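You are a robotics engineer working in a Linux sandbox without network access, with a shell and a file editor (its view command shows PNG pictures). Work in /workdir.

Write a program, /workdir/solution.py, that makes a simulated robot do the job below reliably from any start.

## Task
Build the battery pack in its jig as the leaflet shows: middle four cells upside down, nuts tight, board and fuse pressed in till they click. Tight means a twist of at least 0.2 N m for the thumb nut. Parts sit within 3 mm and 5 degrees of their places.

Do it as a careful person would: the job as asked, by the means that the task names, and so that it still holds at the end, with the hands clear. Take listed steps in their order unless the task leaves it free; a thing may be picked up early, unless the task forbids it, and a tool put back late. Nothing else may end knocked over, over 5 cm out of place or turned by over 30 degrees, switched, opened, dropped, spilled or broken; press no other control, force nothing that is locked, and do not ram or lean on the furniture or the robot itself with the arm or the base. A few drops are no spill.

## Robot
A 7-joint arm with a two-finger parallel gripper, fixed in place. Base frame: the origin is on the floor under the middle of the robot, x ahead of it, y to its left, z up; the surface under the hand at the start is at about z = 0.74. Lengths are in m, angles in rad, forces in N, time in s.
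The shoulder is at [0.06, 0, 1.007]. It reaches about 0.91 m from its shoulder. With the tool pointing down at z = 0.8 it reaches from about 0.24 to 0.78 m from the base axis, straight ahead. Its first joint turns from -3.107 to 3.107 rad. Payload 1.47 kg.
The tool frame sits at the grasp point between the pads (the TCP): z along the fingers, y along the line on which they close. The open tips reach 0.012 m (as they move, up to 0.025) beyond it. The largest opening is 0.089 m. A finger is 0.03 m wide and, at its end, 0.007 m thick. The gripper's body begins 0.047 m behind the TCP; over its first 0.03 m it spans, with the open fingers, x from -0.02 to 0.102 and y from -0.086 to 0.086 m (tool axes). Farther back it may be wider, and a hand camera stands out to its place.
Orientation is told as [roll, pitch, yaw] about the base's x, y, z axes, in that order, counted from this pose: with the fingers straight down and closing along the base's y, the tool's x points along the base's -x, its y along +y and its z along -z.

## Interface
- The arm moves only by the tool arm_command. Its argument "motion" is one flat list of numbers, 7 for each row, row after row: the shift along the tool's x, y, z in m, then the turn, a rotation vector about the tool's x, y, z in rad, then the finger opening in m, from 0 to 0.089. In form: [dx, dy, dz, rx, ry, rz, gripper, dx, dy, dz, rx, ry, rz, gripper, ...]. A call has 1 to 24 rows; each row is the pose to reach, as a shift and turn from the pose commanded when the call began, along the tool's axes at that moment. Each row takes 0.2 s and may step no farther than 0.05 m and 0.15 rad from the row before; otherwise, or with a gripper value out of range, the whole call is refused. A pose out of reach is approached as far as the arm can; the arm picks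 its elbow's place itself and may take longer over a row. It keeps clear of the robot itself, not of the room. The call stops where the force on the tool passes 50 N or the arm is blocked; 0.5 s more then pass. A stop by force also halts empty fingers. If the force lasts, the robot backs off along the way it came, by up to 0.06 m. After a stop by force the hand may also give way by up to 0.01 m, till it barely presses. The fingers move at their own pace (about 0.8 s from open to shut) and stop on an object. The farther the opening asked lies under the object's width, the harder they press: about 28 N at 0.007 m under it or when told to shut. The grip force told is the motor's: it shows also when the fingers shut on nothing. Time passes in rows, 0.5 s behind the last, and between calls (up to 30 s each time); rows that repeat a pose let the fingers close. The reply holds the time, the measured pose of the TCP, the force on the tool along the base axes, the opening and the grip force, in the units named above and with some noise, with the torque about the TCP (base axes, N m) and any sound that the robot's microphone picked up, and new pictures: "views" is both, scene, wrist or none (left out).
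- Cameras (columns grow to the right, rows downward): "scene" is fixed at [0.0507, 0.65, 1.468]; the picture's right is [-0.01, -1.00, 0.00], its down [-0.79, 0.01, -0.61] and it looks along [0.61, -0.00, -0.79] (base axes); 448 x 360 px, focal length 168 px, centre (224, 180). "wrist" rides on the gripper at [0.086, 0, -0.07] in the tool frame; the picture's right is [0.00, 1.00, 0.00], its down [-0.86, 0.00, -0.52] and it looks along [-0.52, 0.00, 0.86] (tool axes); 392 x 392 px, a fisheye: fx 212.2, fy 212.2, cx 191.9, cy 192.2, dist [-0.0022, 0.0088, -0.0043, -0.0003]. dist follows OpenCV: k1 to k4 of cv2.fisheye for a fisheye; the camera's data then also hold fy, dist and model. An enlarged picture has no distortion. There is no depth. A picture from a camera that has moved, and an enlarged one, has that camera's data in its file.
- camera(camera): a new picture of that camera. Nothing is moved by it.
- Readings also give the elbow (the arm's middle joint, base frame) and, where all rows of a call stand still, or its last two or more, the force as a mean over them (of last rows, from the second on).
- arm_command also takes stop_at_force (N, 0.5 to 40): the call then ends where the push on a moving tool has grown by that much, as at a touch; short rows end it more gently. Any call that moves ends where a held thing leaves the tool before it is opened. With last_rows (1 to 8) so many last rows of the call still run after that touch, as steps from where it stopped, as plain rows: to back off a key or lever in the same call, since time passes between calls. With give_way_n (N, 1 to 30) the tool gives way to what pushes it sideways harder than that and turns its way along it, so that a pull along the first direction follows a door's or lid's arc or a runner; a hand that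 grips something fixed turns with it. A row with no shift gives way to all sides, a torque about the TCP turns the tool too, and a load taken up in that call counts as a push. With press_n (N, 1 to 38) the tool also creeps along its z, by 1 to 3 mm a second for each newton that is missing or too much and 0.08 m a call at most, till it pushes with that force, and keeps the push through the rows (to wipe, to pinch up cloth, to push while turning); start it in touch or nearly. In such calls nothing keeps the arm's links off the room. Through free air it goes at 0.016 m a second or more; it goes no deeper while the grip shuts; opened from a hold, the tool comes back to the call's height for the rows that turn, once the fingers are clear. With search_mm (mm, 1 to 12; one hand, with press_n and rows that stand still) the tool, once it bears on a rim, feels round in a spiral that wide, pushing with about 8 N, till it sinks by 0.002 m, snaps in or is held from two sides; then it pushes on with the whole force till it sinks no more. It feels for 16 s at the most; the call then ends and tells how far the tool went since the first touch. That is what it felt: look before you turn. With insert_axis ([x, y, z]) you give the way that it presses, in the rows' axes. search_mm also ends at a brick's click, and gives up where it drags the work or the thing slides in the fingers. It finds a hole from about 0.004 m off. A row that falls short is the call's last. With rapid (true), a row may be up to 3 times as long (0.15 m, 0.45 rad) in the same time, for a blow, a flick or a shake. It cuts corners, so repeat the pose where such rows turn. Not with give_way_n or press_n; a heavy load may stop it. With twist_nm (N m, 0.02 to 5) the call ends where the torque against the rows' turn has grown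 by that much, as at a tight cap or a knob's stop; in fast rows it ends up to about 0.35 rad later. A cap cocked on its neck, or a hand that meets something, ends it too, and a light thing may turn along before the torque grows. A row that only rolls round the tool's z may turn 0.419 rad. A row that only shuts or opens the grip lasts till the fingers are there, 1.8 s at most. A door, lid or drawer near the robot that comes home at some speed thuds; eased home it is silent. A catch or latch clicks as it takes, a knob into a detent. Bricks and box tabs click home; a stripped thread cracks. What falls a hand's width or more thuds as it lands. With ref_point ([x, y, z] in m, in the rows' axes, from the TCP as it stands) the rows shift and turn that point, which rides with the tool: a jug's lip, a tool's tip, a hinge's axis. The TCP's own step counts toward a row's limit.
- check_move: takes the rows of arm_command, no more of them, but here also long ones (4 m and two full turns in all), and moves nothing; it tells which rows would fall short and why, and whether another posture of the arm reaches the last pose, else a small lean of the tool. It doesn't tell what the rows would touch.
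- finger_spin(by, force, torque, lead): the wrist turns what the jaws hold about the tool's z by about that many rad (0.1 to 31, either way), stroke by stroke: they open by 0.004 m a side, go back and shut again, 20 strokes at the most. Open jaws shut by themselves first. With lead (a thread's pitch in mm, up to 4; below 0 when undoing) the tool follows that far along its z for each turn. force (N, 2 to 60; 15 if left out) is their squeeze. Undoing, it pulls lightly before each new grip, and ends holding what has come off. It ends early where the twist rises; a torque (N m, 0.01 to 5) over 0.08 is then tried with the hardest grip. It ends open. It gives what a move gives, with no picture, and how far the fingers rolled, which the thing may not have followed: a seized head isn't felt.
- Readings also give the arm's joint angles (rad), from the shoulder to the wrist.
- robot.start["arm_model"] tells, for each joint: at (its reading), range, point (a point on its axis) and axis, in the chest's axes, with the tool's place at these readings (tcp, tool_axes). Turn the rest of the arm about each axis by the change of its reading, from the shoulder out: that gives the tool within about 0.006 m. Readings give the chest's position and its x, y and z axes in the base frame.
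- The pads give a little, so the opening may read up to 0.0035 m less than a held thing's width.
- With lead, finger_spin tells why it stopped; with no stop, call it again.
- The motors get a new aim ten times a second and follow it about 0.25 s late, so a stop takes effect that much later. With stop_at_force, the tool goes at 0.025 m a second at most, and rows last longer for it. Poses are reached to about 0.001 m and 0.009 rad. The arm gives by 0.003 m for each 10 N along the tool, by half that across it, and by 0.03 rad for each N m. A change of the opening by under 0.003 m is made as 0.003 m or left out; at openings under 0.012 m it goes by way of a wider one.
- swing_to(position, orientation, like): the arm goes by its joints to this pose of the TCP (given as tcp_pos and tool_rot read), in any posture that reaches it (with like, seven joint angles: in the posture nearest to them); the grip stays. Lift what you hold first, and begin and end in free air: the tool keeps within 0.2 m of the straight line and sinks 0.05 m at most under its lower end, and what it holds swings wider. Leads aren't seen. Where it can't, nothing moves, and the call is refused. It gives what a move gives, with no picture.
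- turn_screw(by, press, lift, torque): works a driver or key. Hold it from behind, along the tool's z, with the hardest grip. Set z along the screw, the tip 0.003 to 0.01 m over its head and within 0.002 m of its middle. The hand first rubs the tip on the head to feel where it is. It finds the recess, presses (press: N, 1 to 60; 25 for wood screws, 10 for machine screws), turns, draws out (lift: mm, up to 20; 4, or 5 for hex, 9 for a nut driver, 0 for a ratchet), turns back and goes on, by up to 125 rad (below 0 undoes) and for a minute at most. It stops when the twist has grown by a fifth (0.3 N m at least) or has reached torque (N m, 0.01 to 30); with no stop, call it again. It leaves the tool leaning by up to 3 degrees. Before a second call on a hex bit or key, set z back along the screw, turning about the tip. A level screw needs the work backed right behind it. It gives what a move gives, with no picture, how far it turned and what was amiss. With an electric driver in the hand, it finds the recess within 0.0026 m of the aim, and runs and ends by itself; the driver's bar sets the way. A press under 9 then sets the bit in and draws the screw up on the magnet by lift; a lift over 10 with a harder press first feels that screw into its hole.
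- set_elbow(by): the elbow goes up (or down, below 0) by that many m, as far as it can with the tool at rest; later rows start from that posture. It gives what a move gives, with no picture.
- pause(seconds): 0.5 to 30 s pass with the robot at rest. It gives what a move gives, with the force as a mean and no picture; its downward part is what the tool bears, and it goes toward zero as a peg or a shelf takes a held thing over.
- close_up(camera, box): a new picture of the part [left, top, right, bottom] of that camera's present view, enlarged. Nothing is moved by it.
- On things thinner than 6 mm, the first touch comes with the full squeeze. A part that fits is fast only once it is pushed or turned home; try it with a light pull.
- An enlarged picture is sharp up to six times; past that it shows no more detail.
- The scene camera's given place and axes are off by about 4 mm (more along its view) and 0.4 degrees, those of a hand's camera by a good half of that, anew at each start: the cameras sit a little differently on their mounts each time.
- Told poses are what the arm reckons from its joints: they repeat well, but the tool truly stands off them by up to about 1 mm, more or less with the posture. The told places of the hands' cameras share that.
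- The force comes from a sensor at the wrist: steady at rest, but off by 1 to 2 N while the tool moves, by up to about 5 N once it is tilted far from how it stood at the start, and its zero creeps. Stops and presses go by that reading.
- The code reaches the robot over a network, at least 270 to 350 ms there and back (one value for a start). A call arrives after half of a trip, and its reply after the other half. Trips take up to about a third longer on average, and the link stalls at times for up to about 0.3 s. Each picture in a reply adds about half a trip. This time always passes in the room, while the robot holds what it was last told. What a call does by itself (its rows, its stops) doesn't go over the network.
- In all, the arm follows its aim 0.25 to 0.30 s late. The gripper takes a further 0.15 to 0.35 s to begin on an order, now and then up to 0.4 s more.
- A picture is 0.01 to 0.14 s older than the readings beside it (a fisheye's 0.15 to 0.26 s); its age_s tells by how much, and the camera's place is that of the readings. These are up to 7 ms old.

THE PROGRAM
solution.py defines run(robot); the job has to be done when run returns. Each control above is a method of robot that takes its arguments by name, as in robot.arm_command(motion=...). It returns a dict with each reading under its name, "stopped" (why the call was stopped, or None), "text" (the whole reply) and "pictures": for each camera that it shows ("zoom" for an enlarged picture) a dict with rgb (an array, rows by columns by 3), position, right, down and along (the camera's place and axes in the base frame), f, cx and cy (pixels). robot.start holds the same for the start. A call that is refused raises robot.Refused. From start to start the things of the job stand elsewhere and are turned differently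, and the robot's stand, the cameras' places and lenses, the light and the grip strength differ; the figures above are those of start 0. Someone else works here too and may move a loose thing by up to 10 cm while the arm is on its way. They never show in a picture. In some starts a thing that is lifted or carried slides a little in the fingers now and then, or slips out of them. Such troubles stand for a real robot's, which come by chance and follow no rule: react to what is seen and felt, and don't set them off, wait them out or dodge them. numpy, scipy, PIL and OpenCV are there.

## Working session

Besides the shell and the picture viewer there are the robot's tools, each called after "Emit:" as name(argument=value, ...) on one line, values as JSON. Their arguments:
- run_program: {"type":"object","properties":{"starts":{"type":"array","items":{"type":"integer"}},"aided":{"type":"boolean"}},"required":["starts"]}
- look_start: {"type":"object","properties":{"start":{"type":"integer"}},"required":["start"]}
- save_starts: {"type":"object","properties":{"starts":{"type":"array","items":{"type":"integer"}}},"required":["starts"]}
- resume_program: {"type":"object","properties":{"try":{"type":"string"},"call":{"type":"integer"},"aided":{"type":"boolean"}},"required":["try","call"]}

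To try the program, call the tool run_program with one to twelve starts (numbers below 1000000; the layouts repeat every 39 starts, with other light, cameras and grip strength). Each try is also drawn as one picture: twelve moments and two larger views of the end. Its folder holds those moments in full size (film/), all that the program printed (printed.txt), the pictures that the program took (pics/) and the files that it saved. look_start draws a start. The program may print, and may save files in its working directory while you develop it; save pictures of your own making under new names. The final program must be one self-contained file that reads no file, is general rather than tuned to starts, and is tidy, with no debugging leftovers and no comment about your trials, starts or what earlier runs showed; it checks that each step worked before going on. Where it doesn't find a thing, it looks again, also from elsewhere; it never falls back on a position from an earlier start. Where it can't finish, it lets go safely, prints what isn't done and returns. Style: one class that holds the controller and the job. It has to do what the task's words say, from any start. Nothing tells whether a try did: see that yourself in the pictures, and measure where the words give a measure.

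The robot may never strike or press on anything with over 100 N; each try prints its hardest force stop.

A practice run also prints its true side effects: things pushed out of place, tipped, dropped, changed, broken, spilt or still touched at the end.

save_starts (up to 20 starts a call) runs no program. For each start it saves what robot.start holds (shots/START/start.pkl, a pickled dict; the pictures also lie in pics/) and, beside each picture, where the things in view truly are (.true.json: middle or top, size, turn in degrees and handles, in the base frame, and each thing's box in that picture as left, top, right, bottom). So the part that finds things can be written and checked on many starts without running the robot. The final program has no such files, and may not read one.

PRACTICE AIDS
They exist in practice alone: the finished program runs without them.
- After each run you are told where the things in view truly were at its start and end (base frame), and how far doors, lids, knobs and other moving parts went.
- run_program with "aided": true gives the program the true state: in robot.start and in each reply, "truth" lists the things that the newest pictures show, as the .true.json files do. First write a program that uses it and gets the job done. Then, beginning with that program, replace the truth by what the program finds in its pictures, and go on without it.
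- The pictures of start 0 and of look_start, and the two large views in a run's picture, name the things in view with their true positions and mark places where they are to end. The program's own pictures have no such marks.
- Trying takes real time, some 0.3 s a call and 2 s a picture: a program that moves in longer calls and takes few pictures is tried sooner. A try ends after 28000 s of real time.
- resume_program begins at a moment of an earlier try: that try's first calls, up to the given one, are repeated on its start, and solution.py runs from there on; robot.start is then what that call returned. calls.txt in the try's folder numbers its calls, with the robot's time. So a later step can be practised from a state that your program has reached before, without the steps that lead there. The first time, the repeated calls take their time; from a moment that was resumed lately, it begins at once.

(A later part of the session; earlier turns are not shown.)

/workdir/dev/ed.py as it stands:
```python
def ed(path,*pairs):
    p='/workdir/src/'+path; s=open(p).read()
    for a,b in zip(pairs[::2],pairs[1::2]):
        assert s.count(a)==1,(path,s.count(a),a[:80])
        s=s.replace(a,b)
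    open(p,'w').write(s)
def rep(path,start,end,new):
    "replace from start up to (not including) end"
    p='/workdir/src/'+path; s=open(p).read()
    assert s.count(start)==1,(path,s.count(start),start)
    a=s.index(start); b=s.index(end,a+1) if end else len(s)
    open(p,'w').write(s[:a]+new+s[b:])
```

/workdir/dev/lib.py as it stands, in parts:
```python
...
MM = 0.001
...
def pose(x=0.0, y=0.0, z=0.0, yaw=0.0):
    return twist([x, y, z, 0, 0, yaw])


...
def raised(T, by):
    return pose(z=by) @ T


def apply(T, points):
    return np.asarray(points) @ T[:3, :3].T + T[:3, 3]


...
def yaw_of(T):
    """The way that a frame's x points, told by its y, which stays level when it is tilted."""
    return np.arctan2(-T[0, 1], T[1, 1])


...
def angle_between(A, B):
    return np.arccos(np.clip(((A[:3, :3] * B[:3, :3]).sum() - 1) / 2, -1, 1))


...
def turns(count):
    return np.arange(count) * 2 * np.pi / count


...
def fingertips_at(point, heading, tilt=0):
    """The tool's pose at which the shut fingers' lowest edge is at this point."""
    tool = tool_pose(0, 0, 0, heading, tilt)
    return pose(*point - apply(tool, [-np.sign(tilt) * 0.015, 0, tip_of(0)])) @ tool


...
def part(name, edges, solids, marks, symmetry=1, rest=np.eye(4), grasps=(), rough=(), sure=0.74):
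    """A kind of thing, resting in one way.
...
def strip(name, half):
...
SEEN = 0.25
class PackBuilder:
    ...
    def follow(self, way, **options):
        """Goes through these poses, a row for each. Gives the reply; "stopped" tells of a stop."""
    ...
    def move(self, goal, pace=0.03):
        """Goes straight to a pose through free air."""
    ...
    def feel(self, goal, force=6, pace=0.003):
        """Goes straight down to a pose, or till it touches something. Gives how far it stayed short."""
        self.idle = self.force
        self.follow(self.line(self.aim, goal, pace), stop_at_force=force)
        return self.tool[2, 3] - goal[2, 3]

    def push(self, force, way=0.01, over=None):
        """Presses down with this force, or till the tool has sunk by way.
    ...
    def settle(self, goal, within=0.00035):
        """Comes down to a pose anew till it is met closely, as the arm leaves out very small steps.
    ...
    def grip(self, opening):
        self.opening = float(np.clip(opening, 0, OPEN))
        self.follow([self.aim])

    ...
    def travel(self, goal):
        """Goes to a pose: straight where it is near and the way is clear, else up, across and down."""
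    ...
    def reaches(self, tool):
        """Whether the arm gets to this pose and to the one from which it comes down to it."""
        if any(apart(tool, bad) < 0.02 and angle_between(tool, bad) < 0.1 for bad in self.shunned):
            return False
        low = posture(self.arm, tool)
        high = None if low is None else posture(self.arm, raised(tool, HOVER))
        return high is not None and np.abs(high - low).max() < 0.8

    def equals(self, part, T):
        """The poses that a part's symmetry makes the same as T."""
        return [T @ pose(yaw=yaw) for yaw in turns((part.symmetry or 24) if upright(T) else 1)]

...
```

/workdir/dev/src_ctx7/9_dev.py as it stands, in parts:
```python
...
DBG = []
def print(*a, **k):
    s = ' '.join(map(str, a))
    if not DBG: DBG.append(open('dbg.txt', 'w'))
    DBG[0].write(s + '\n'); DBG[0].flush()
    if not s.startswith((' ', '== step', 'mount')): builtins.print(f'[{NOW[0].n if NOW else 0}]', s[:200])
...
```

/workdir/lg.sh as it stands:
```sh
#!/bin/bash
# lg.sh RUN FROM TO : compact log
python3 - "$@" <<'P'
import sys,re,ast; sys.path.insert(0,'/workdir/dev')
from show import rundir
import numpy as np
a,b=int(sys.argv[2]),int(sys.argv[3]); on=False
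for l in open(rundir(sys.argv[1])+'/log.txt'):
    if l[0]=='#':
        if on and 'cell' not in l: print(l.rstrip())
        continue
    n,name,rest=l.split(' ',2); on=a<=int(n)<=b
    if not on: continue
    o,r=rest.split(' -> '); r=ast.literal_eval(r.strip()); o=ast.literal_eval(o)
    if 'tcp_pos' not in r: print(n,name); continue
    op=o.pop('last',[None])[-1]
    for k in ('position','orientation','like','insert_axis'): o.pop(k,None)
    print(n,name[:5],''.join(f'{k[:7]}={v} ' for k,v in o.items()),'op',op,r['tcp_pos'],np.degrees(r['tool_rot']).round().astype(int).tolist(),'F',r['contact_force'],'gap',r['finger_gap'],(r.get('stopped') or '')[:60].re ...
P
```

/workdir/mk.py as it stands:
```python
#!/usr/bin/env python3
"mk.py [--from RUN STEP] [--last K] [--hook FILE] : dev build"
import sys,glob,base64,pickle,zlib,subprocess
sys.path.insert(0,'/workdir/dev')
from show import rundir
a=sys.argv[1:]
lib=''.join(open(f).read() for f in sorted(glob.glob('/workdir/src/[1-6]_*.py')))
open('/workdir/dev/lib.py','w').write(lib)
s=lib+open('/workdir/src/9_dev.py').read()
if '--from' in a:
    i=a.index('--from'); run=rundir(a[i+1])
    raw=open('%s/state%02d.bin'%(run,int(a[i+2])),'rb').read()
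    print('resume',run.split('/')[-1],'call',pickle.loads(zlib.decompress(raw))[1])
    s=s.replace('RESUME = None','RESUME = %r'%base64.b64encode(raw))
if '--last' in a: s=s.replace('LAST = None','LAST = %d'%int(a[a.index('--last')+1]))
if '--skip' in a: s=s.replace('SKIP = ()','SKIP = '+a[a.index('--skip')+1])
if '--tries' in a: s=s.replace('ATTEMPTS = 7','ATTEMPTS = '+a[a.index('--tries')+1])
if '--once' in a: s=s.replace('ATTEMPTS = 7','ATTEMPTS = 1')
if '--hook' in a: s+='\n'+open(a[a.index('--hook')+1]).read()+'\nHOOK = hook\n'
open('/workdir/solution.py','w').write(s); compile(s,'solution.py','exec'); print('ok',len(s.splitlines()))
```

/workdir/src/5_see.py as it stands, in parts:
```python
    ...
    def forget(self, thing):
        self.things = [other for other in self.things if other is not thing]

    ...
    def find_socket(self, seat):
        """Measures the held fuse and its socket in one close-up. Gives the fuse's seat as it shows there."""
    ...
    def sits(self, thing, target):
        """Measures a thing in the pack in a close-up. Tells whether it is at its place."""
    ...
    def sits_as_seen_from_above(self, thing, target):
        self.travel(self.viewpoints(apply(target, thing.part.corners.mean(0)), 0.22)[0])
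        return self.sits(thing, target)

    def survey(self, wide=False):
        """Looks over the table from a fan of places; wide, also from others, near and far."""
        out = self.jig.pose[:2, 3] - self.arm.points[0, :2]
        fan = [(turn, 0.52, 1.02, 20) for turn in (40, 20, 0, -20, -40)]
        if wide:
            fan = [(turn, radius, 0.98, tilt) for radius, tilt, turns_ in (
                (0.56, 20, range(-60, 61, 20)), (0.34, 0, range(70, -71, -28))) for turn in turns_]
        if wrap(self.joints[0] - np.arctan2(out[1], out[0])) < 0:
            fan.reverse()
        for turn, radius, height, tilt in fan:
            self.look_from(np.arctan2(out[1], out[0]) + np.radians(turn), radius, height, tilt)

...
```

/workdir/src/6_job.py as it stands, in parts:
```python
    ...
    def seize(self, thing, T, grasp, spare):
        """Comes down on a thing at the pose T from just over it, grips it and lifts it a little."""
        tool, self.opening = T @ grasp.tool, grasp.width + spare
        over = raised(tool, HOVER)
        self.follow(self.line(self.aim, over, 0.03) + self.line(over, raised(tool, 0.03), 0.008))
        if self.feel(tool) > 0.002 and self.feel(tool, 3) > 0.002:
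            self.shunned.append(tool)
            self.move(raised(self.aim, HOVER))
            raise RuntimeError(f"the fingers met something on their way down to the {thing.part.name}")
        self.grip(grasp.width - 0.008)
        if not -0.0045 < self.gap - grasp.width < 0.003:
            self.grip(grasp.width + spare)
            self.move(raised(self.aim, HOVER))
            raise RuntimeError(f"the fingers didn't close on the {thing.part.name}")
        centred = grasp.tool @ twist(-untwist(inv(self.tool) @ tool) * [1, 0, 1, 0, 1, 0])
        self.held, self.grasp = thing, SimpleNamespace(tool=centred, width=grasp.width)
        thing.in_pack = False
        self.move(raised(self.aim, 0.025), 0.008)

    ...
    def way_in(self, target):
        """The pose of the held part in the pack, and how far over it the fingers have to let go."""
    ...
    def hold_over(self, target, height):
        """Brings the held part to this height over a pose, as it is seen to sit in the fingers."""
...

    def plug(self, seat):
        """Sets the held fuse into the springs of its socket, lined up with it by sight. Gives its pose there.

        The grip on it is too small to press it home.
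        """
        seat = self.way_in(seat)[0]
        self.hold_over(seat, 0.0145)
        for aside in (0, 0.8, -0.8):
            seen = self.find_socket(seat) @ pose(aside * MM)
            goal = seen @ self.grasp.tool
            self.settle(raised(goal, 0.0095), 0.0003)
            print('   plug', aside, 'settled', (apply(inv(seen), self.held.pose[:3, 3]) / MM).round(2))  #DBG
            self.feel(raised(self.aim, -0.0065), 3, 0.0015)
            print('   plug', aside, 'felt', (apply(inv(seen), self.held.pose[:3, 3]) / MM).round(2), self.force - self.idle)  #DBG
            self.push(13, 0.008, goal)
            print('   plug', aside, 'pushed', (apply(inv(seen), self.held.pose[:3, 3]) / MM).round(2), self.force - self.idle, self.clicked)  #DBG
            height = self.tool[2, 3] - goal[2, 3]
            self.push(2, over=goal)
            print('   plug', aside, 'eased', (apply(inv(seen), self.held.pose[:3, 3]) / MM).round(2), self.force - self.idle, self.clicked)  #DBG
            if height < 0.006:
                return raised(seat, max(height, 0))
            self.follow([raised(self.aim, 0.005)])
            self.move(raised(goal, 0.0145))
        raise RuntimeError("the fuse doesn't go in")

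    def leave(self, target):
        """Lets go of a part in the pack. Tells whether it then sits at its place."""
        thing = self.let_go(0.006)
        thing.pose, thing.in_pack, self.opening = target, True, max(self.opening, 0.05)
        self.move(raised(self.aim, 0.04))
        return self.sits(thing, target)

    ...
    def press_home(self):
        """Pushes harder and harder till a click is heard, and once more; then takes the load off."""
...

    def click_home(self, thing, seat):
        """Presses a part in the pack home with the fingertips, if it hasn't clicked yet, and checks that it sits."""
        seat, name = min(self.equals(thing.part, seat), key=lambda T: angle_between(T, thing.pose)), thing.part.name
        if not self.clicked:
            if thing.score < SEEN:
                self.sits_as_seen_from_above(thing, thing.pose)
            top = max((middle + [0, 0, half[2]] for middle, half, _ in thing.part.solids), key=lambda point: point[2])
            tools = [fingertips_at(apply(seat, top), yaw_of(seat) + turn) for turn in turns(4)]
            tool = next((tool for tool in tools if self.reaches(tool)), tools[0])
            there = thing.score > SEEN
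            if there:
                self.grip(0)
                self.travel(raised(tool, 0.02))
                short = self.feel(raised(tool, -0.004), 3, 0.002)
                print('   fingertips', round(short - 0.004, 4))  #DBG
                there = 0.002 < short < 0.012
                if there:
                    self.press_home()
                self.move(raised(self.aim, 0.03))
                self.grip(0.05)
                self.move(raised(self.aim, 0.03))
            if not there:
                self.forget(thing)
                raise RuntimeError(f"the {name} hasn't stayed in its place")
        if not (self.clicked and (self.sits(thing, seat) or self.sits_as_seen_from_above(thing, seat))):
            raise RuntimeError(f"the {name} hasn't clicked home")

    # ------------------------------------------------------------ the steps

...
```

```bash
cd /workdir; cat src/3_vision.py
```

```text
# ---------------------------------------------------------------- pictures

MAT_COLOUR = np.array([76, 130, 102]) / 255
PLAN_REACH = 0.42


def camera_pose(picture):
    T = np.eye(4)
    T[:3, :3] = Rotation.from_matrix(np.c_[picture["right"], picture["down"], picture["along"]]).as_matrix()
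    T[:3, 3] = picture["position"]
    return T


def make_view(picture, camera):
    return SimpleNamespace(image=picture["rgb"].astype(np.float32) / 255, camera=camera, blockers=[],
                           f=np.array([picture["f"], picture.get("fy", picture["f"])]),
                           centre=np.array([picture["cx"], picture["cy"]]) - 0.5,
                           dist=picture["dist"] if picture.get("model") == "fisheye" else None)


def bent(dist, angle):
    return np.polyval([*dist[::-1], 1], angle ** 2)


def project(view, points):
    p = (points - view.camera[:3, 3]) @ view.camera[:3, :3]
    if view.dist is None:
        return view.centre + view.f * p[..., :2] / np.maximum(p[..., 2:], 1e-6)
    radius = norm(p[..., :2], axis=-1, keepdims=True) + 1e-12
    angle = np.arctan2(radius, p[..., 2:])
    return view.centre + view.f * p[..., :2] / radius * angle * bent(view.dist, np.minimum(angle, 1.3))


def rays(view, pixels):
    """Unit rays through these pixels, in the camera's axes."""
    xy = (pixels - view.centre) / view.f
    radius = norm(xy, axis=-1, keepdims=True) + 1e-12
    angle = np.arctan(radius) if view.dist is None else radius / bent(view.dist, radius / bent(view.dist, radius))
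    return np.concatenate([xy / radius * np.sin(angle), np.cos(angle)], -1)


def in_picture(view, points):
    pixels = project(view, points)
    inside = (pixels > 4).all(-1) & (pixels < np.array(view.image.shape[1::-1]) - 5).all(-1)
    return inside if view.dist is None else inside & (norm(pixels - view.centre, axis=-1) < 1.0 * view.f[0])


def in_sight(view, points, owner=None):
    """Which points are in the picture and hidden by nothing that is known, but for their owner."""
    seen = in_picture(view, points)
    for thing, T, solids in view.blockers:
        if thing is not owner or thing is None:
            back = inv(T)
            eye, local = apply(back, view.camera[:3, 3]), apply(back, points)
            for solid in solids:
                seen &= ~hides(solid, eye, local)
    return seen


def steep(view, points, slope):
    """Which points lie no farther aside of the camera than this many times their depth under it."""
    way = points - view.camera[:3, 3]
    return norm(way[:, :2], axis=1) < -way[:, 2] * slope


def colours_of(image):
    """The colour class of each pixel, with the green mat as the standard for cast and exposure."""
    r, g, b = np.moveaxis(image, -1, 0)
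    green = (g > 1.3 * r) & (g > 1.08 * b) & (g > 0.2)
    if green.sum() > 2000:
        image = image * (MAT_COLOUR / np.median(image[green], 0)).astype(np.float32)
    hue, strength, value = np.moveaxis(cv2.cvtColor(image, cv2.COLOR_RGB2HSV), -1, 0)
    classes = np.array([RED, ORANGE, YELLOW, OTHER, MAT, TEAL, BLUE, OTHER, RED], np.uint16)
    colours = classes[np.digitize(hue, [11, 36, 70, 115, 170, 203, 250, 330])]
    colours[strength < 0.23] = GREY
    colours[(value < 0.2) | ((value < 0.38) & (strength < 0.3))] = DARK
    return colours


def shows(view, points, colours):
    """The share of these points that show one of these colours."""
    pixels = project(view, points)[None].astype(np.float32)
    return (cv2.remap(colours_of(view.image), pixels, None, cv2.INTER_NEAREST) & colours > 0).mean()


def plan_of(view, hidden):
    """The picture's colours laid out on the table's plane, a mm to a pixel; 0 where nothing shows."""
    steps = np.arange(-PLAN_REACH, PLAN_REACH, MM)
    x, y = np.meshgrid(steps + view.camera[0, 3], steps + view.camera[1, 3], indexing="ij")
    pixels = project(view, np.stack([x, y, np.full_like(x, TABLE)], -1)).astype(np.float32)
    shown = cv2.remap((~hidden).astype(np.uint8), pixels, None, cv2.INTER_NEAREST) > 0
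    image = cv2.remap(cv2.GaussianBlur(view.image, (0, 0), 0.5), pixels, None, cv2.INTER_LINEAR)
    colours = colours_of(image * shown[..., None]) * shown
    colours[[0, -1]] = colours[:, [0, -1]] = 0
    return colours


def on_plan(view, places, heights):
    """The plan's colours for points at these places (x + iy) and heights."""
    eye, last = view.camera[:3, 3], len(view.plan) - 1
    scale = (eye[2] - TABLE) / np.maximum(eye[2] - heights, 0.01) / MM
    at = (places - eye[0] - 1j * eye[1]) * scale + (PLAN_REACH / MM + 0.5) * (1 + 1j)
    return view.plan[np.clip(at.real, 0, last).astype(int), np.clip(at.imag, 0, last).astype(int)]


def match(view, points, colours, spots, yaws):
    """The share of these marks that show their colours, for each spot and yaw."""
    places = (points[:, 0] + 1j * points[:, 1]) * np.exp(1j * yaws)[:, None] + spots @ [[1], [1j]]
    shown = on_plan(view, places, points[:, 2])
    return ((shown & colours) > 0).sum(1) / np.maximum((shown > 0).sum(1), 0.75 * len(points))


def candidates(view, part, height, least):
    """Poses, best first, at which the marks of a part resting at this height agree with the view."""
    rest, symmetry = raised(part.rest, height), part.symmetry if upright(part.rest) else 1
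    marks = [(apply(rest, points), colours) for points, colours in part.marks]
    (anchor, *_), colour = marks[0]
    size = max(norm(points[:, :2], axis=1).max() for points, _ in marks)
    stride = int(np.clip(size / 0.012, 2, 6))
    area = (view.plan & colour > 0).astype(np.uint8)
    if size > 0.03:
        area -= cv2.erode(area, np.ones((19, 19), np.uint8))
    eye = view.camera[:3, 3]
    seeds = np.argwhere(area[::stride, ::stride]) * stride * MM - PLAN_REACH
    seeds = seeds * (eye[2] - anchor[2]) / (eye[2] - TABLE) + eye[:2]
    count = int(np.clip(size / 0.0012, 24, 120)) // symmetry if symmetry else 1
    yaws = np.repeat(turns(count) / max(symmetry, 1), len(seeds))
    arm = (anchor[0] + 1j * anchor[1]) * np.exp(1j * yaws)
    spots, score = np.tile(seeds, (count, 1)) - np.c_[arm.real, arm.imag], np.ones(len(yaws))
    for group in marks:
        score = score * match(view, *group, spots, yaws)
        spots, yaws, score = spots[score > least], yaws[score > least], score[score > least]
    found = []
    while len(score) and len(found) < 20:
        best = score.argmax()
        near = norm(spots - spots[best], axis=1) < max(0.5 * size, 0.012)
        turn = wrap((yaws - yaws[best]) * symmetry) / max(symmetry, 1)
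        alike = near & (score > 0.85 * score[best]) & (np.abs(turn) < 0.4)
        found.append((score[best], pose(*spots[alike].mean(0), 0, yaws[best] + turn[alike].mean()) @ rest))
        spots, yaws, score = spots[~near], yaws[~near], score[~near]
    return found


def trace(view, thing, T, reach):
    """Seeks a thing's edges in a view, within reach (m) of where the pose T puts them.

    Gives the edge points that are in sight, for each the normal (camera axes) of the plane of sight
    through the edge that was found, and whether one was found.
    """
    eye = view.camera[:3, 3]
    rows = np.vstack(thing.part.edges(apply(inv(T), eye) / MM))
    rows = rows[in_sight(view, apply(T, rows[:, :3]), thing)]
    if not len(rows):
        return rows[:, :3], rows[:, :3], np.zeros(0, bool)
    points = apply(T, rows[:, :3])
    pixels = project(view, points)
    along = project(view, points + 1e-4 * rows[:, 3:6] @ T[:3, :3].T) - pixels
    along /= norm(along, axis=1, keepdims=True) + 1e-12
    across = along[:, ::-1] * [1, -1]
    outward = project(view, points + 1e-4 * rows[:, 6:9] @ T[:3, :3].T) - pixels
    across *= np.where((outward * across).sum(1, keepdims=True) < 0, -1, 1)
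    reach = max(1.5, reach * view.f[0] / norm(points - eye, axis=1).mean())
    offsets = np.arange(-reach - 1.5, reach + 1.6, 0.5)
    at = pixels[:, None] + offsets[:, None] * across[:, None]
    profile = sum(cv2.remap(view.image, (at + k * along[:, None]).astype(np.float32), None, cv2.INTER_CUBIC)
                  for k in (-1, 0, 1)) / 3
    step, offsets = profile[:, :-4] - profile[:, 4:], offsets[3:-3]
    step = np.where(rows[:, 9:].any(1)[:, None], (step * rows[:, None, 9:]).sum(2), norm(step, axis=2) / 1.7)
    before, here, after = step[:, :-2], step[:, 1:-1], step[:, 2:]
    peaks = here * (here >= before) * (here > after)
    best = np.arange(len(rows)), (peaks * np.exp(-0.5 * (offsets / reach) ** 2)).argmax(1)
    bend = np.minimum(before[best] - 2 * here[best] + after[best], -1e-6)
    hit = pixels + (offsets[best[1]] + np.clip((before[best] - after[best]) / bend, -1, 1) / 4)[:, None] * across
    normals = np.cross(rays(view, hit - along), rays(view, hit + along))
    return rows[:, :3], normals / (norm(normals, axis=1, keepdims=True) + 1e-12), peaks[best] > 0.035


def misses(view, T, points, normals):
    """By how many pixels points miss their planes of sight, and how a twist of the base frame about
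    its origin changes that."""
    points, normals = apply(T, points), normals @ view.camera[:3, :3].T
    way = points - view.camera[:3, 3]
    scale = view.f[0] / norm(way, axis=1)
    return (way * normals).sum(1) * scale, points, normals * scale[:, None]


def slopes(frame, points, normals):
    """The change of the misses with a twist of the points in this frame."""
    return np.c_[normals @ frame[:3, :3], np.cross(points - frame[:3, 3], normals) @ frame[:3, :3]]


def weights(view, miss, found, points, reach):
    width = np.maximum(0.6, 0.35 * reach * view.f[0] / norm(points - view.camera[:3, 3], axis=1))
    return found / (1 + (miss / width) ** 2) ** 2 / width ** 2


def fit(views, thing, T, slack, reach=0.004, frame=None):
    """Fits a thing's edges to views, from the pose T on. Gives the pose and the share of edges met.

    slack tells how far it may shift and turn on each axis of the frame (else: level, at the thing).
    """
    frame = pose(*T[:3, 3]) if frame is None else frame
    stiffness, change = 1 / np.maximum(slack, 1e-7) ** 2, np.zeros(6)
    start = inv(frame) @ T
    for reach in np.geomspace(reach, 0.0005, 4):
        traces = [trace(view, thing, T, reach) for view in views]
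        for _ in range(4):
            normal, pull, met = np.diag(stiffness), -stiffness * change, []
            for view, (local, normals, found) in zip(views, traces):
                miss, points, normals = misses(view, T, local, normals)
                J = slopes(frame @ pose(*change[:3]), points, normals)
                w = weights(view, miss, found, points, reach) * min(1, 12 / max(len(miss), 1))
                normal, pull = normal + J.T @ (J * w[:, None]), pull - J.T @ (w * miss)
                met += list(found & (np.abs(miss) < 0.6 + view.f[0] / 1000))
            change = change + np.linalg.solve(normal, pull)
            T = frame @ twist(change) @ start
    return T, sum(met) / max(len(met), 15)


def best_fit(view, thing, guesses, slack, reach):
    return max((fit([view], thing, guess, slack, reach) for guess in guesses), key=lambda result: result[1])


def patch_planes(view, colours, near):
    """Outward normals of planes of sight that touch the patch of these colours next to a point."""
    mask = cv2.morphologyEx((colours_of(view.image) & colours > 0).astype(np.uint8), cv2.MORPH_OPEN, np.ones((5, 5)))
    _, labels, stats, middles = cv2.connectedComponentsWithStats(mask)
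    merit = stats[1:, cv2.CC_STAT_AREA] / (norm(middles[1:] - project(view, near), axis=1) + 40) ** 2
    if not len(merit):
        return np.zeros((0, 3))
    pixels, outs = np.argwhere(labels == merit.argmax() + 1)[:, ::-1], circle(1 / MM, 0, 24)[:, :2]
    rim, along = pixels[(pixels @ outs.T).argmax(0)], outs[:, ::-1] * [1, -1]
    normals = np.cross(rays(view, rim - along), rays(view, rim + along))
    return normals / norm(normals, axis=1, keepdims=True) @ view.camera[:3, :3].T


def fit_block(views, half, colours, near):
    """The pose of a block, with these half sizes, that fills its patches in the views, and its miss (m)."""
    normals = [patch_planes(view, colours, near) for view in views]
    if min(map(len, normals)) == 0:
        return pose(*near), np.inf
    offsets = np.concatenate([n @ view.camera[:3, 3] for n, view in zip(normals, views)])
    normals, attitudes = np.vstack(normals), Rotation.random(20000, random_state=0).as_matrix()
    offsets = offsets - np.abs(normals @ attitudes) @ half
    middles = offsets @ np.linalg.pinv(normals).T
    miss = np.abs(middles @ normals.T - offsets).mean(1)
    T = pose(*middles[miss.argmin()])
    T[:3, :3] = attitudes[miss.argmin()]
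    return T, miss.min()


def fit_mount(views, jig):
    """Fits the jig's pose and the error of the camera's mount to views from several sides.

    Each view also gets a small error of its own, as the arm doesn't stand quite where it reckons.
    """
    told, T, error = [view.camera for view in views], jig.pose, np.zeros((len(views) + 1, 6))
    slack = np.r_[[0.01] * 3, 1e-7, 1e-7, 0.05, [0.002] * 3, [0.004] * 3,
                  np.tile([0.0002] * 3 + [0.0003] * 3, len(views))]
    guesses = [pose(*shift) @ T for shift in grid((-7, 0, 7), (-7, 0, 7), [0])]
    apparent = [best_fit(view, jig, guesses, [0.005, 0.005, 0.005, 0.005, 0.005, 0.05], 0.005)[0] for view in views]
    traces = [trace(view, jig, seen, 0.001) for view, seen in zip(views, apparent)]
    for reach in (0.02, 0.002, 0.001, 0.0006, 0.0005):
        for _ in range(4):
            normal, pull, met = np.diag(1 / slack ** 2), -np.r_[np.zeros(6), error.ravel()] / slack ** 2, []
            for k, (view, (local, normals, found)) in enumerate(zip(views, traces)):
                miss, points, normals = misses(view, T, local, normals)
                J = np.zeros((len(miss), len(slack)))
                J[:, :6] = slopes(T, points, normals)
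                J[:, 6:12] = J[:, 12 + 6 * k:18 + 6 * k] = -slopes(view.camera, points, normals)
                w = weights(view, miss, found, points, reach)
                normal, pull = normal + J.T @ (J * w[:, None]), pull - J.T @ (w * miss)
                met += list(found & (np.abs(miss) < 1))
            change = np.linalg.solve(normal, pull)
            T, error = T @ twist(change[:6]), error + change[6:].reshape(-1, 6)
            for view, camera, own in zip(views, told, error[1:]):
                view.camera = camera @ twist(error[0] + own)
        traces = [trace(view, jig, T, min(reach, 0.001)) for view in views]
    print('mount', (error[0] * 1000).round(2), 'own', np.abs(error[1:] * 1000).max(0).round(2))  #DBG
    return T, twist(error[0]), np.mean(met)
```

```bash
cd /workdir; grep -H "slipped out\|left the tool" runs/01[4-9]*/dbg.txt runs/02*/dbg.txt 2>/dev/null | cut -c1-220; for d in runs/018_*; do echo -n "$d "; grep -o "'gripper_force': [0-9.]*" $d/log.txt | awk '{print $2}' | sort -n | tail -1; done; grep -h -v "^ \|^==\|^mount" runs/018_*/dbg.txt | sed 's/^[a-z ]*[0-9]*: //' | sort | uniq -c | sort -rn | head -30
```

```text
runs/018_start1/dbg.txt:  [69] arm_command [0.2885, 0.4676, 0.8528] F [0.0, 0.0, 0.4] gap 0.0101 {'stopped': 'stopped in row 4: the held thing left the tool; the commanded pose is now t'}
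runs/018_start1/dbg.txt:cell 3: the cell slipped out of the fingers
runs/018_start12/dbg.txt:  [416] arm_command [0.4691, 0.4988, 0.9109] F [0.4, 0.5, 1.0] gap 0.0 {'stopped': 'stopped in row 4: the held thing left the tool; the commanded pose is now t', 'heard': 'thud'}
runs/018_start12/dbg.txt:short strip: the short copper strip slipped out of the fingers
runs/018_start13/dbg.txt:  [66] arm_command [0.2293, 0.5809, 0.8533] F [-0.2, 0.1, -0.1] gap 0.0099 {'stopped': 'stopped in row 4: the held thing left the tool; the commanded pose is now t'}
runs/018_start13/dbg.txt:cell 3: the cell slipped out of the fingers
runs/018_start3/dbg.txt:  [131] arm_command [0.4296, 0.2319, 0.7938] F [0.0, 0.4, 0.7] gap 0.0133 {'stopped': 'stopped in row 4: the held thing left the tool; the commanded pose is now t'}
runs/018_start3/dbg.txt:cell 5: the lying cell slipped out of the fingers
runs/018_start3/dbg.txt:  [274] arm_command [0.1791, 0.5776, 0.956] F [0.3, -0.3, -0.3] gap 0.0129 {'stopped': 'stopped in row 4: the held thing left the tool; the commanded pose is now t'}
runs/018_start3/dbg.txt:cell 9: the cell slipped out of the fingers
runs/018_start8/dbg.txt:  [86] arm_command [0.2568, 0.5958, 0.8537] F [0.1, 0.2, -0.1] gap 0.0101 {'stopped': 'stopped in row 4: the held thing left the tool; the commanded pose is now t'}
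runs/018_start8/dbg.txt:cell 4: the cell slipped out of the fingers
runs/018_start8/dbg.txt:  [369] arm_command [0.0532, 0.6636, 0.9067] F [0.2, 0.0, -0.2] gap 0.0 {'stopped': 'stopped in row 4: the held thing left the tool; the commanded pose is now t', 'heard': 'thud'}
runs/018_start8/dbg.txt:long strip: the long copper strip slipped out of the fingers
runs/018_start8/dbg.txt:  [570] swing_to [0.459, 0.3212, 0.9371] F [-1.6, -2.7, 0.5] gap 0.0109 {'stopped': 'the held thing left the tool; the commanded pose is now the measured one'}
runs/018_start8/dbg.txt:fuse: the fuse slipped out of the fingers
runs/019_start12/dbg.txt:  [92] swing_to [0.2103, 0.5689, 0.9226] F [1.1, -2.3, -1.0] gap 0.0105 {'stopped': 'the held thing left the tool; the commanded pose is now the measured one', 'heard': 'thud'}
runs/020_start12/dbg.txt:  [37] arm_command [0.7675, 0.2752, 0.7991] F [-1.7, -1.8, -1.0] gap 0.0348 {'stopped': 'stopped in row 4: the held thing left the tool; the commanded pose is now t'}
runs/018_start1 28.2
runs/018_start10 29.0
runs/018_start12 25.2
runs/018_start13 28.1
runs/018_start2 28.4
runs/018_start3 28.5
runs/018_start6 26.9
runs/018_start7 28.5
runs/018_start8 28.3
runs/018_start9 28.2
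      6 there is no clear way to a pose
      5 no fuse is to be seen
      4 there is no way to put the lying cell in
      4 there is no room to take the fuse
      4 the cell slipped out of the fingers
      4 a pose is out of reach
      1 the thumb nut isn't where it was
      1 the short copper strip slipped out of the fingers
      1 the short copper strip isn't where it was
      1 the lying cell slipped out of the fingers
      1 the lying cell doesn't sit at its place
      1 the lying cell doesn't look like one from near by
      1 the lying cell doesn't go in
      1 the long copper strip slipped out of the fingers
      1 the fuse slipped out of the fingers
      1 the fuse didn't stay in the pack
```

```bash
cd /workdir; for r in 025_start2 018_start7 018_start3 018_start9 018_start12 018_start10; do echo == $r; python3 - <<P
import re,ast
rows=[]
for l in open('runs/$r/log.txt'):
    if l[0]=='#' or 'gripper_force' not in l: continue
    n,name,rest=l.split(' ',2); o,r=rest.split(' -> '); r=ast.literal_eval(r.strip()); o=ast.literal_eval(o)
    op=o.get('last',[None])[-1]
    if r['gripper_force']>5 and op is not None: rows.append((op,round(r['finger_gap'],4),r['gripper_force']))
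import collections
d=collections.defaultdict(list)
for op,g,f in rows: d[op].append((g,f))
import numpy as np
for op in d: a=np.array(d[op]); print(op,len(a),'gap',np.percentile(a[:,0],[5,50,95]).round(4),'F',np.percentile(a[:,1],[5,50,95]).round(1))
P
done
```

```text
== 025_start2
0.011 112 gap [0.0191 0.0191 0.0191] F [19.9 20.6 21. ]
== 018_start7
0.013 96 gap [0.0204 0.0207 0.0207] F [26.9 27.4 27.8]
0.048 12 gap [0.0559 0.0559 0.0559] F [27.2 27.4 27.9]
0.0 14 gap [0.0019 0.0019 0.0019] F [23.7 24.2 24.5]
0.008 6 gap [0.0159 0.0159 0.0159] F [22.  22.  22.3]
0.018 13 gap [0.0254 0.0255 0.0255] F [26.5 27.4 27.8]
0.0182 26 gap [0.0259 0.0259 0.0259] F [27.  27.6 28. ]
0.011 40 gap [0.0192 0.0192 0.0192] F [20.6 27.8 28.4]
== 018_start3
0.013 100 gap [0.0204 0.0207 0.0207] F [27.  27.4 27.9]
0.048 13 gap [0.0559 0.0559 0.0559] F [27.2 27.5 28. ]
0.0 14 gap [0.0019 0.0019 0.0019] F [23.8 24.4 24.9]
0.018 16 gap [0.0252 0.0252 0.0259] F [27.  27.4 27.8]
0.0182 34 gap [0.0259 0.0259 0.0259] F [26.9 27.4 27.7]
0.011 37 gap [0.0185 0.0192 0.0192] F [20.4 28.  28.4]
== 018_start9
0.013 104 gap [0.0203 0.0207 0.0207] F [26.9 27.4 27.9]
0.048 12 gap [0.056 0.056 0.056] F [27.2 27.3 27.8]
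0.0 53 gap [0.     0.     0.0021] F [20.  22.  24.5]
0.018 16 gap [0.0253 0.0253 0.026 ] F [26.8 27.4 27.7]
0.0182 29 gap [0.026 0.026 0.026] F [26.9 27.5 27.8]
0.011 45 gap [0.0188 0.0192 0.0192] F [20.  21.3 21.8]
== 018_start12
0.013 122 gap [0.0207 0.0207 0.0207] F [21.5 22.  22.3]
0.048 15 gap [0.0561 0.0561 0.0561] F [24.3 24.8 25. ]
0.0 43 gap [0.     0.     0.0021] F [21.6 22.3 24.4]
0.018 15 gap [0.0261 0.0261 0.0261] F [21.4 22.2 22.6]
0.036 6 gap [0.0441 0.0441 0.0441] F [24.6 24.8 25.2]
0.0182 28 gap [0.0261 0.0261 0.0261] F [21.5 22.2 22.6]
0.011 87 gap [0.0189 0.0192 0.0192] F [21.4 22.  22.5]
== 018_start10
0.013 100 gap [0.0204 0.0209 0.0209] F [27.  27.4 27.9]
0.048 14 gap [0.056 0.056 0.056] F [27.  27.3 27.5]
0.0 19 gap [0.002 0.002 0.002] F [23.8 24.2 24.4]
0.008 6 gap [0.016 0.016 0.016] F [17.3 17.4 17.6]
0.018 20 gap [0.026 0.026 0.026] F [27.  27.4 27.8]
0.0182 29 gap [0.026 0.026 0.026] F [26.9 27.4 27.8]
0.011 43 gap [0.0192 0.0192 0.0192] F [20.4 27.8 28.5]
```

```bash
cd /workdir; for r in 018_start7 018_start9 018_start2 018_start12; do echo == $r; python3 - <<P
import re,ast
last=None
for l in open('runs/$r/log.txt'):
    if l[0]=='#' or 'gripper_force' not in l: continue
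    n,name,rest=l.split(' ',2); o,r=rest.split(' -> '); r=ast.literal_eval(r.strip()); o=ast.literal_eval(o)
    op=o.get('last',[None])[-1]
    k=(op,round(r['gripper_force']/2.5))
    if op==0.011 and (last is None or abs(r['gripper_force']-last)>1.5): print(n,name,op,r['finger_gap'],r['gripper_force'],r['tcp_pos'],r['contact_force'],o.get('rows'))
    if op is not None: last=r['gripper_force'] if op==0.011 else None
P
done
```

```text
== 018_start7
536 arm_command 0.011 0.0192 20.3 [0.6222, 0.0681, 0.7659] [-0.7, 0.8, -0.1] 1
554 arm_command 0.011 0.0192 28.0 [0.2652, 0.3289, 0.7665] [0.9, 0.9, -1.0] 1
== 018_start9
524 arm_command 0.011 0.0192 21.7 [0.6174, -0.0341, 0.7679] [0.1, -0.6, -0.4] 1
== 018_start2
706 arm_command 0.011 0.0191 20.2 [0.5557, 0.2577, 0.7682] [0.2, 0.8, -0.8] 1
732 arm_command 0.011 0.0185 28.0 [0.3999, 0.3795, 0.8668] [0.5, -3.8, 17.5] 1
== 018_start12
593 arm_command 0.011 0.0192 21.7 [0.6758, 0.2377, 0.7656] [-0.1, -0.2, 1.2] 1
611 arm_command 0.011 0.0192 22.1 [0.3651, 0.2807, 0.7665] [-1.7, -2.2, 1.0] 1
612 arm_command 0.011 0.0192 0.2 [0.3647, 0.2805, 0.7913] [-1.8, -2.6, 0.9] 4
613 arm_command 0.011 0.0192 22.2 [0.3644, 0.2803, 0.9024] [-1.8, -2.6, 0.8] 4
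```

```bash
cd /workdir/dev; cat > e.py <<'E'
from ed import *
ed('6_job.py', "self.grip(grasp.width - 0.008)", "self.grip(grasp.width - 0.012)")
rep('6_job.py', "    def plug(self, seat):", "    def leave(self, target):", '''    def plug(self, seat):
        """Pushes the held fuse into its socket, lined up with it by sight. Gives its pose there.

        As the small grip may slip before the fuse clicks, it is pushed only till the springs hold it.
        """
        seat = self.way_in(seat)[0]
        self.hold_over(seat, 0.0145)
        for aside in (0, 0.8, -0.8):
            seen = self.find_socket(seat) @ pose(aside * MM)
            goal = seen @ self.grasp.tool
            self.settle(raised(goal, 0.0095), 0.0003)
            print('   plug', aside, 'settled', (apply(inv(seen), self.held.pose[:3, 3]) / MM).round(2))  #DBG
            height = 0.003 + self.feel(raised(self.aim, -0.0065), 3, 0.0015)
            for force in range(12, 31, 3):
                self.push(force, height - 0.002, goal)
                height = self.tool[2, 3] - goal[2, 3]
                print('   plug', force, (apply(inv(seen), self.held.pose[:3, 3]) / MM).round(2), ((self.force - self.idle) @ seen[:3, :3]).round(1), self.clicked)  #DBG
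                if self.clicked or not 0.002 < height < 0.006:
                    break
            self.push(6)
            print('   plug eased', (apply(inv(seen), self.held.pose[:3, 3]) / MM).round(2), ((self.force - self.idle) @ seen[:3, :3]).round(1), self.clicked)  #DBG
            if height < 0.006:
                return seat if self.clicked else raised(seat, 0.003)
            self.follow([raised(self.aim, 0.005)])
            self.move(raised(goal, 0.0145))
        raise RuntimeError("the fuse doesn't go in")

''')
rep('6_job.py', "    def click_home(self, thing, seat):", "    # ------------------------------------------------------------ the steps", '''    def press_on(self, part, seat):
        """Presses a part home with the fingertips. Tells whether they met it where it should be."""
        top = max((middle + [0, 0, half[2]] for middle, half, _ in part.solids), key=lambda point: point[2])
        tools = [fingertips_at(apply(seat, top), yaw_of(seat) + turn) for turn in turns(4)]
        tool = next((tool for tool in tools if self.reaches(tool)), tools[0])
        self.grip(0)
        self.travel(raised(tool, 0.02))
        met = 0.002 < self.feel(raised(tool, -0.004), 3, 0.002) < 0.012
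        print('   fingertips', round((self.tool - tool)[2, 3], 4))  #DBG
        if met:
            self.press_home()
        self.move(raised(self.aim, 0.03))
        self.grip(0.05)
        self.move(raised(self.aim, 0.03))
        return met

    def click_home(self, thing, seat):
        """Makes sure that a part in the pack has clicked and sits; if not, it is pressed home."""
        seat = min(self.equals(thing.part, seat), key=lambda T: angle_between(T, thing.pose))
        left = thing.pose
        if self.clicked and self.is_seated(thing, seat):
            return
        if thing.score < SEEN:
            self.sits_as_seen_from_above(thing, left)
        if thing.score < SEEN or not self.press_on(thing.part, seat):
            self.forget(thing)
            raise RuntimeError(f"the {thing.part.name} hasn't stayed in its place")
        if not (self.clicked and self.is_seated(thing, seat)):
            raise RuntimeError(f"the {thing.part.name} hasn't clicked home")

''')
ed('5_see.py', '''    def survey(self''', '''    def is_seated(self, thing, target):
        return self.sits(thing, target) or self.sits_as_seen_from_above(thing, target)

    def survey(self''')
E
python3 e.py; cd ..; ./mk.py --from 18.2 21 --tries 2
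```

```text
resume 018_start2 call 699
ok 1996
```

Emit:
resume_program(try="018_start2", call=699, aided=true)

```text
start 2: the program ran to its end; ended at 1603 s after 42 calls; force stops 0; side effects: none; picture: runs/026_start2/film.png
truly, at the start (base frame, m): round cell middle [0.099, 0.587, 0.779], turned -116.0 degrees; round cell middle [0.128, 0.557, 0.779], turned -69.0 degrees; round cell middle [0.157, 0.526, 0.779], turned -22.0 degrees; round cell middle [0.186, 0.496, 0.779], turned -115.0 degrees; round cell middle [0.13, 0.616, 0.779], turned -68.0 degrees; round cell middle [0.159, 0.586, 0.779], turned -21.0 degrees; round cell middle [0.188, 0.555, 0.779], turned -114.0 degrees; round cell middle [0.217, 0.525, 0.779], turned -67.0 degrees; round cell middle [0.219, 0.734, 0.775], turned -152.0 degrees; round cell middle [0.189, 0.615, 0.779], turned -113.0 degrees; round cell middle [0.218, 0.584, 0.779], turned -66.0 degrees; round cell middle [0.247, 0.554, 0.779], turned -19.0 degrees; upper cell holder middle [0.482, 0.062, 0.747], turned -30.0 degrees; long copper strip middle [0.256, 0.298, 0.75], turned 121.0 degrees; short copper strip middle [0.395, 0.484, 0.75], turned 51.0 degrees; clamp lid middle [0.53, 0.177, 0.76], turned -45.0 degrees
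truly, at the end (base frame, m): upper cell holder middle [0.361, 0.417, 0.819], turned -45.0 degrees; long copper strip middle [0.345, 0.435, 0.834], turned -45.0 degrees; short copper strip middle [0.397, 0.382, 0.834], turned 135.0 degrees; clamp lid middle [0.36, 0.418, 0.829], turned -45.0 degrees; thumb nut middle [0.293, 0.485, 0.839], turned 22.0 degrees; thumb nut middle [0.429, 0.349, 0.839], turned -126.0 degrees; fused circuit board middle [0.369, 0.409, 0.841], turned -45.0 degrees; flat fuse middle [0.381, 0.398, 0.85], turned -46.0 degrees; lower cell holder middle [0.361, 0.417, 0.794], turned -45.0 degrees; leaflet middle [0.546, 0.601, 0.873], turned -40.0 degrees; lid rest middle [0.552, 0.156, 0.749], turned -45.0 degrees; twelve-well cell stand middle [0.173, 0.571, 0.751], turned -46.0 degrees
[741] == end call 741 t 1601.8 cpu 1
```

```bash
cd /workdir; cut -c1-200 runs/026_start2/dbg.txt; ./lg.sh 26.2 704 741 | cut -c1-170; grep -o "'gripper_force': [0-9.]*" runs/026_start2/log.txt | awk '{printf "%s ", $2}'
```

```text
== step 21 fuse call 699 t 0 cpu 0
   plug 0 settled [ 0.22 -0.01  9.14]
   plug 12 [ 0.33 -0.4   5.46] [ 1.   1.7 10.8] False
   plug 15 [ 0.16 -0.48  5.07] [ 1.4  1.3 13.9] False
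   plug 18 [-0.06 -0.63  4.47] [ 0.3  2.3 15.9] False
   plug 21 [-0.07 -0.66  4.42] [ 0.8  1.8 19. ] False
   plug 24 [ 0.21 -0.87  3.02] [-1.2  2.3 22.1] False
  [731] arm_command [0.3979, 0.3799, 0.8667] F [0.8, 0.3, 18.6] gap 0.0191 {'heard': 'snap'}
   plug 27 [ 0.61 -0.36 -1.03] [-0.4 -0.3 19.8] True
   plug eased [ 0.47 -0.09 -1.06] [ 1.4 -3.3  7.7] True
  [740] sits fuse share 0.75 change [0.  0.2 0.1] [-0.   0.  -0.1] at [0.3812 0.3975 0.8501] | vs flat fuse [ 0.2 -0.5  0.1] tilt 1
  [741] sits fuse share 0.75 change [-0.2 -0.   0. ] [ 0. -0.  0.] at [0.3811 0.3974 0.8501] | vs flat fuse [ 0.1 -0.6  0.1] tilt 1
== end call 741 t 1601.8 cpu 1
   cells 0
704 arm_c rows=5  op 0.032 [0.5574, 0.2562, 0.7971] [0, 54, -40] F [0.5, 0.4, -1.0] gap 0.032  
705 arm_c stop_at=6 rows=10  op 0.032 [0.5572, 0.2564, 0.7674] [0, 54, -40] F [0.8, 0.4, -1.1] gap 0.032  
706 arm_c rows=1  op 0.007 [0.5572, 0.2563, 0.7675] [0, 54, -40] F [0.9, 0.7, -0.8] gap 0.0191  
707 arm_c rows=4  op 0.007 [0.5572, 0.2565, 0.7923] [0, 54, -40] F [0.5, 0.7, -1.3] gap 0.0191  
708 arm_c rows=4  op 0.007 [0.5566, 0.2562, 0.9027] [0, 54, -40] F [0.1, 0.5, -1.4] gap 0.0191  
709 swing  op None [0.398, 0.3796, 0.9043] [0, -33, 135] F [0.4, 0.6, -1.0] gap 0.0191  
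710 arm_c rows=1  op 0.007 [0.3988, 0.3798, 0.8827] [0, -33, 135] F [0.3, 0.6, -0.9] gap 0.0191  
711 close_up
712 close_up
713 arm_c rows=6  op 0.007 [0.3981, 0.3799, 0.8771] [0, -33, 135] F [0.3, 0.4, -1.2] gap 0.0191  
714 arm_c stop_at=3 rows=5  op 0.007 [0.3982, 0.3801, 0.8752] [0, -33, 135] F [0.2, 1.2, 0.5] gap 0.0191 STOP 5: changed by as much a 
715 arm_c rows=1  op 0.007 [0.3979, 0.3798, 0.8742] [0, -33, 135] F [-0.3, 1.3, 3.4] gap 0.0191  
716 arm_c rows=1  op 0.007 [0.3982, 0.38, 0.8737] [0, -33, 135] F [-0.7, -0.1, 5.8] gap 0.0191  
717 arm_c rows=1  op 0.007 [0.3982, 0.3799, 0.8735] [0, -34, 135] F [-1.0, 0.5, 7.9] gap 0.0191  
718 arm_c rows=1  op 0.007 [0.3983, 0.3799, 0.8734] [0, -34, 135] F [-1.1, 0.6, 8.2] gap 0.0191  
719 arm_c rows=1  op 0.007 [0.3984, 0.38, 0.8732] [0, -34, 135] F [-1.6, -0.1, 9.6] gap 0.0191  
720 arm_c rows=1  op 0.007 [0.3985, 0.3798, 0.8729] [-1, -34, 135] F [-1.2, 0.6, 10.9] gap 0.0191  
721 arm_c rows=1  op 0.007 [0.3985, 0.3798, 0.8729] [-1, -34, 135] F [-1.1, 0.9, 11.1] gap 0.0191  
722 arm_c rows=1  op 0.007 [0.3986, 0.3798, 0.8727] [-1, -34, 135] F [-1.6, 0.5, 12.7] gap 0.0191  
723 arm_c rows=1  op 0.007 [0.3987, 0.3797, 0.8721] [-1, -34, 135] F [-1.1, -0.4, 13.8] gap 0.0191  
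724 arm_c rows=1  op 0.007 [0.3988, 0.3797, 0.8721] [-1, -34, 135] F [-1.5, -1.0, 14.7] gap 0.0191  
725 arm_c rows=1  op 0.007 [0.3988, 0.3796, 0.872] [-1, -34, 135] F [-1.6, -0.3, 17.8] gap 0.0191  
726 arm_c rows=1  op 0.007 [0.3987, 0.3796, 0.8719] [-1, -34, 135] F [-1.1, -1.3, 19.4] gap 0.0191  
727 arm_c rows=1  op 0.007 [0.3986, 0.3798, 0.8706] [-1, -34, 135] F [-1.1, -0.8, 18.5] gap 0.0191  
728 arm_c rows=1  op 0.007 [0.3986, 0.3798, 0.8706] [-1, -34, 135] F [-1.0, -1.1, 19.0] gap 0.0191  
729 arm_c rows=1  op 0.007 [0.3987, 0.3799, 0.8706] [-1, -34, 135] F [-0.5, -2.1, 20.9] gap 0.0191  
730 arm_c rows=1  op 0.007 [0.3987, 0.38, 0.8703] [-1, -34, 135] F [-0.1, -0.7, 22.0] gap 0.0191  
731 arm_c rows=1  op 0.007 [0.3979, 0.3799, 0.8667] [-1, -34, 135] F [0.8, 0.3, 18.6] gap 0.0191  snap
732 arm_c rows=1  op 0.007 [0.3978, 0.3798, 0.8668] [-1, -33, 135] F [2.3, 3.3, 11.4] gap 0.0191  
733 arm_c rows=1  op 0.007 [0.3977, 0.3798, 0.8668] [-1, -33, 135] F [1.9, 4.5, 9.6] gap 0.0191  
734 arm_c rows=1  op 0.007 [0.3977, 0.3798, 0.8668] [-1, -33, 135] F [1.2, 3.1, 8.6] gap 0.0191  
735 arm_c rows=1  op 0.007 [0.3977, 0.3797, 0.8668] [-1, -33, 135] F [1.7, 3.7, 6.5] gap 0.0191  
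736 arm_c rows=1  op 0.025 [0.3976, 0.3796, 0.8668] [-1, -33, 135] F [0.0, 0.2, -0.5] gap 0.0251  
737 arm_c rows=2  op 0.025 [0.3957, 0.3782, 0.8826] [0, -33, 134] F [0.1, 0.3, -0.8] gap 0.0251  
738 arm_c rows=1  op 0.025 [0.397, 0.3797, 0.8861] [-1, -33, 135] F [0.5, 0.5, -1.0] gap 0.0251  
739 arm_c rows=2  op 0.05 [0.3974, 0.3794, 0.9264] [-1, -33, 135] F [0.3, 0.2, -1.3] gap 0.0502  
740 close_up
741 close_up
0.0 0.1 0.1 0.2 28.2 28.2 28.1 27.4 28.2 28.1 28.3 28.3 28.3 28.0 28.1 28.2 27.7 28.0 27.4 27.7 28.1 28.3 28.4 28.2 27.6 27.5 28.4 28.1 27.9 27.9 27.8 28.0 0.1 0.0 0.0 0.0 
```

```bash
cd /workdir; cp -r src dev/src_ctx8a; ./mk.py
```

```text
ok 1996
```

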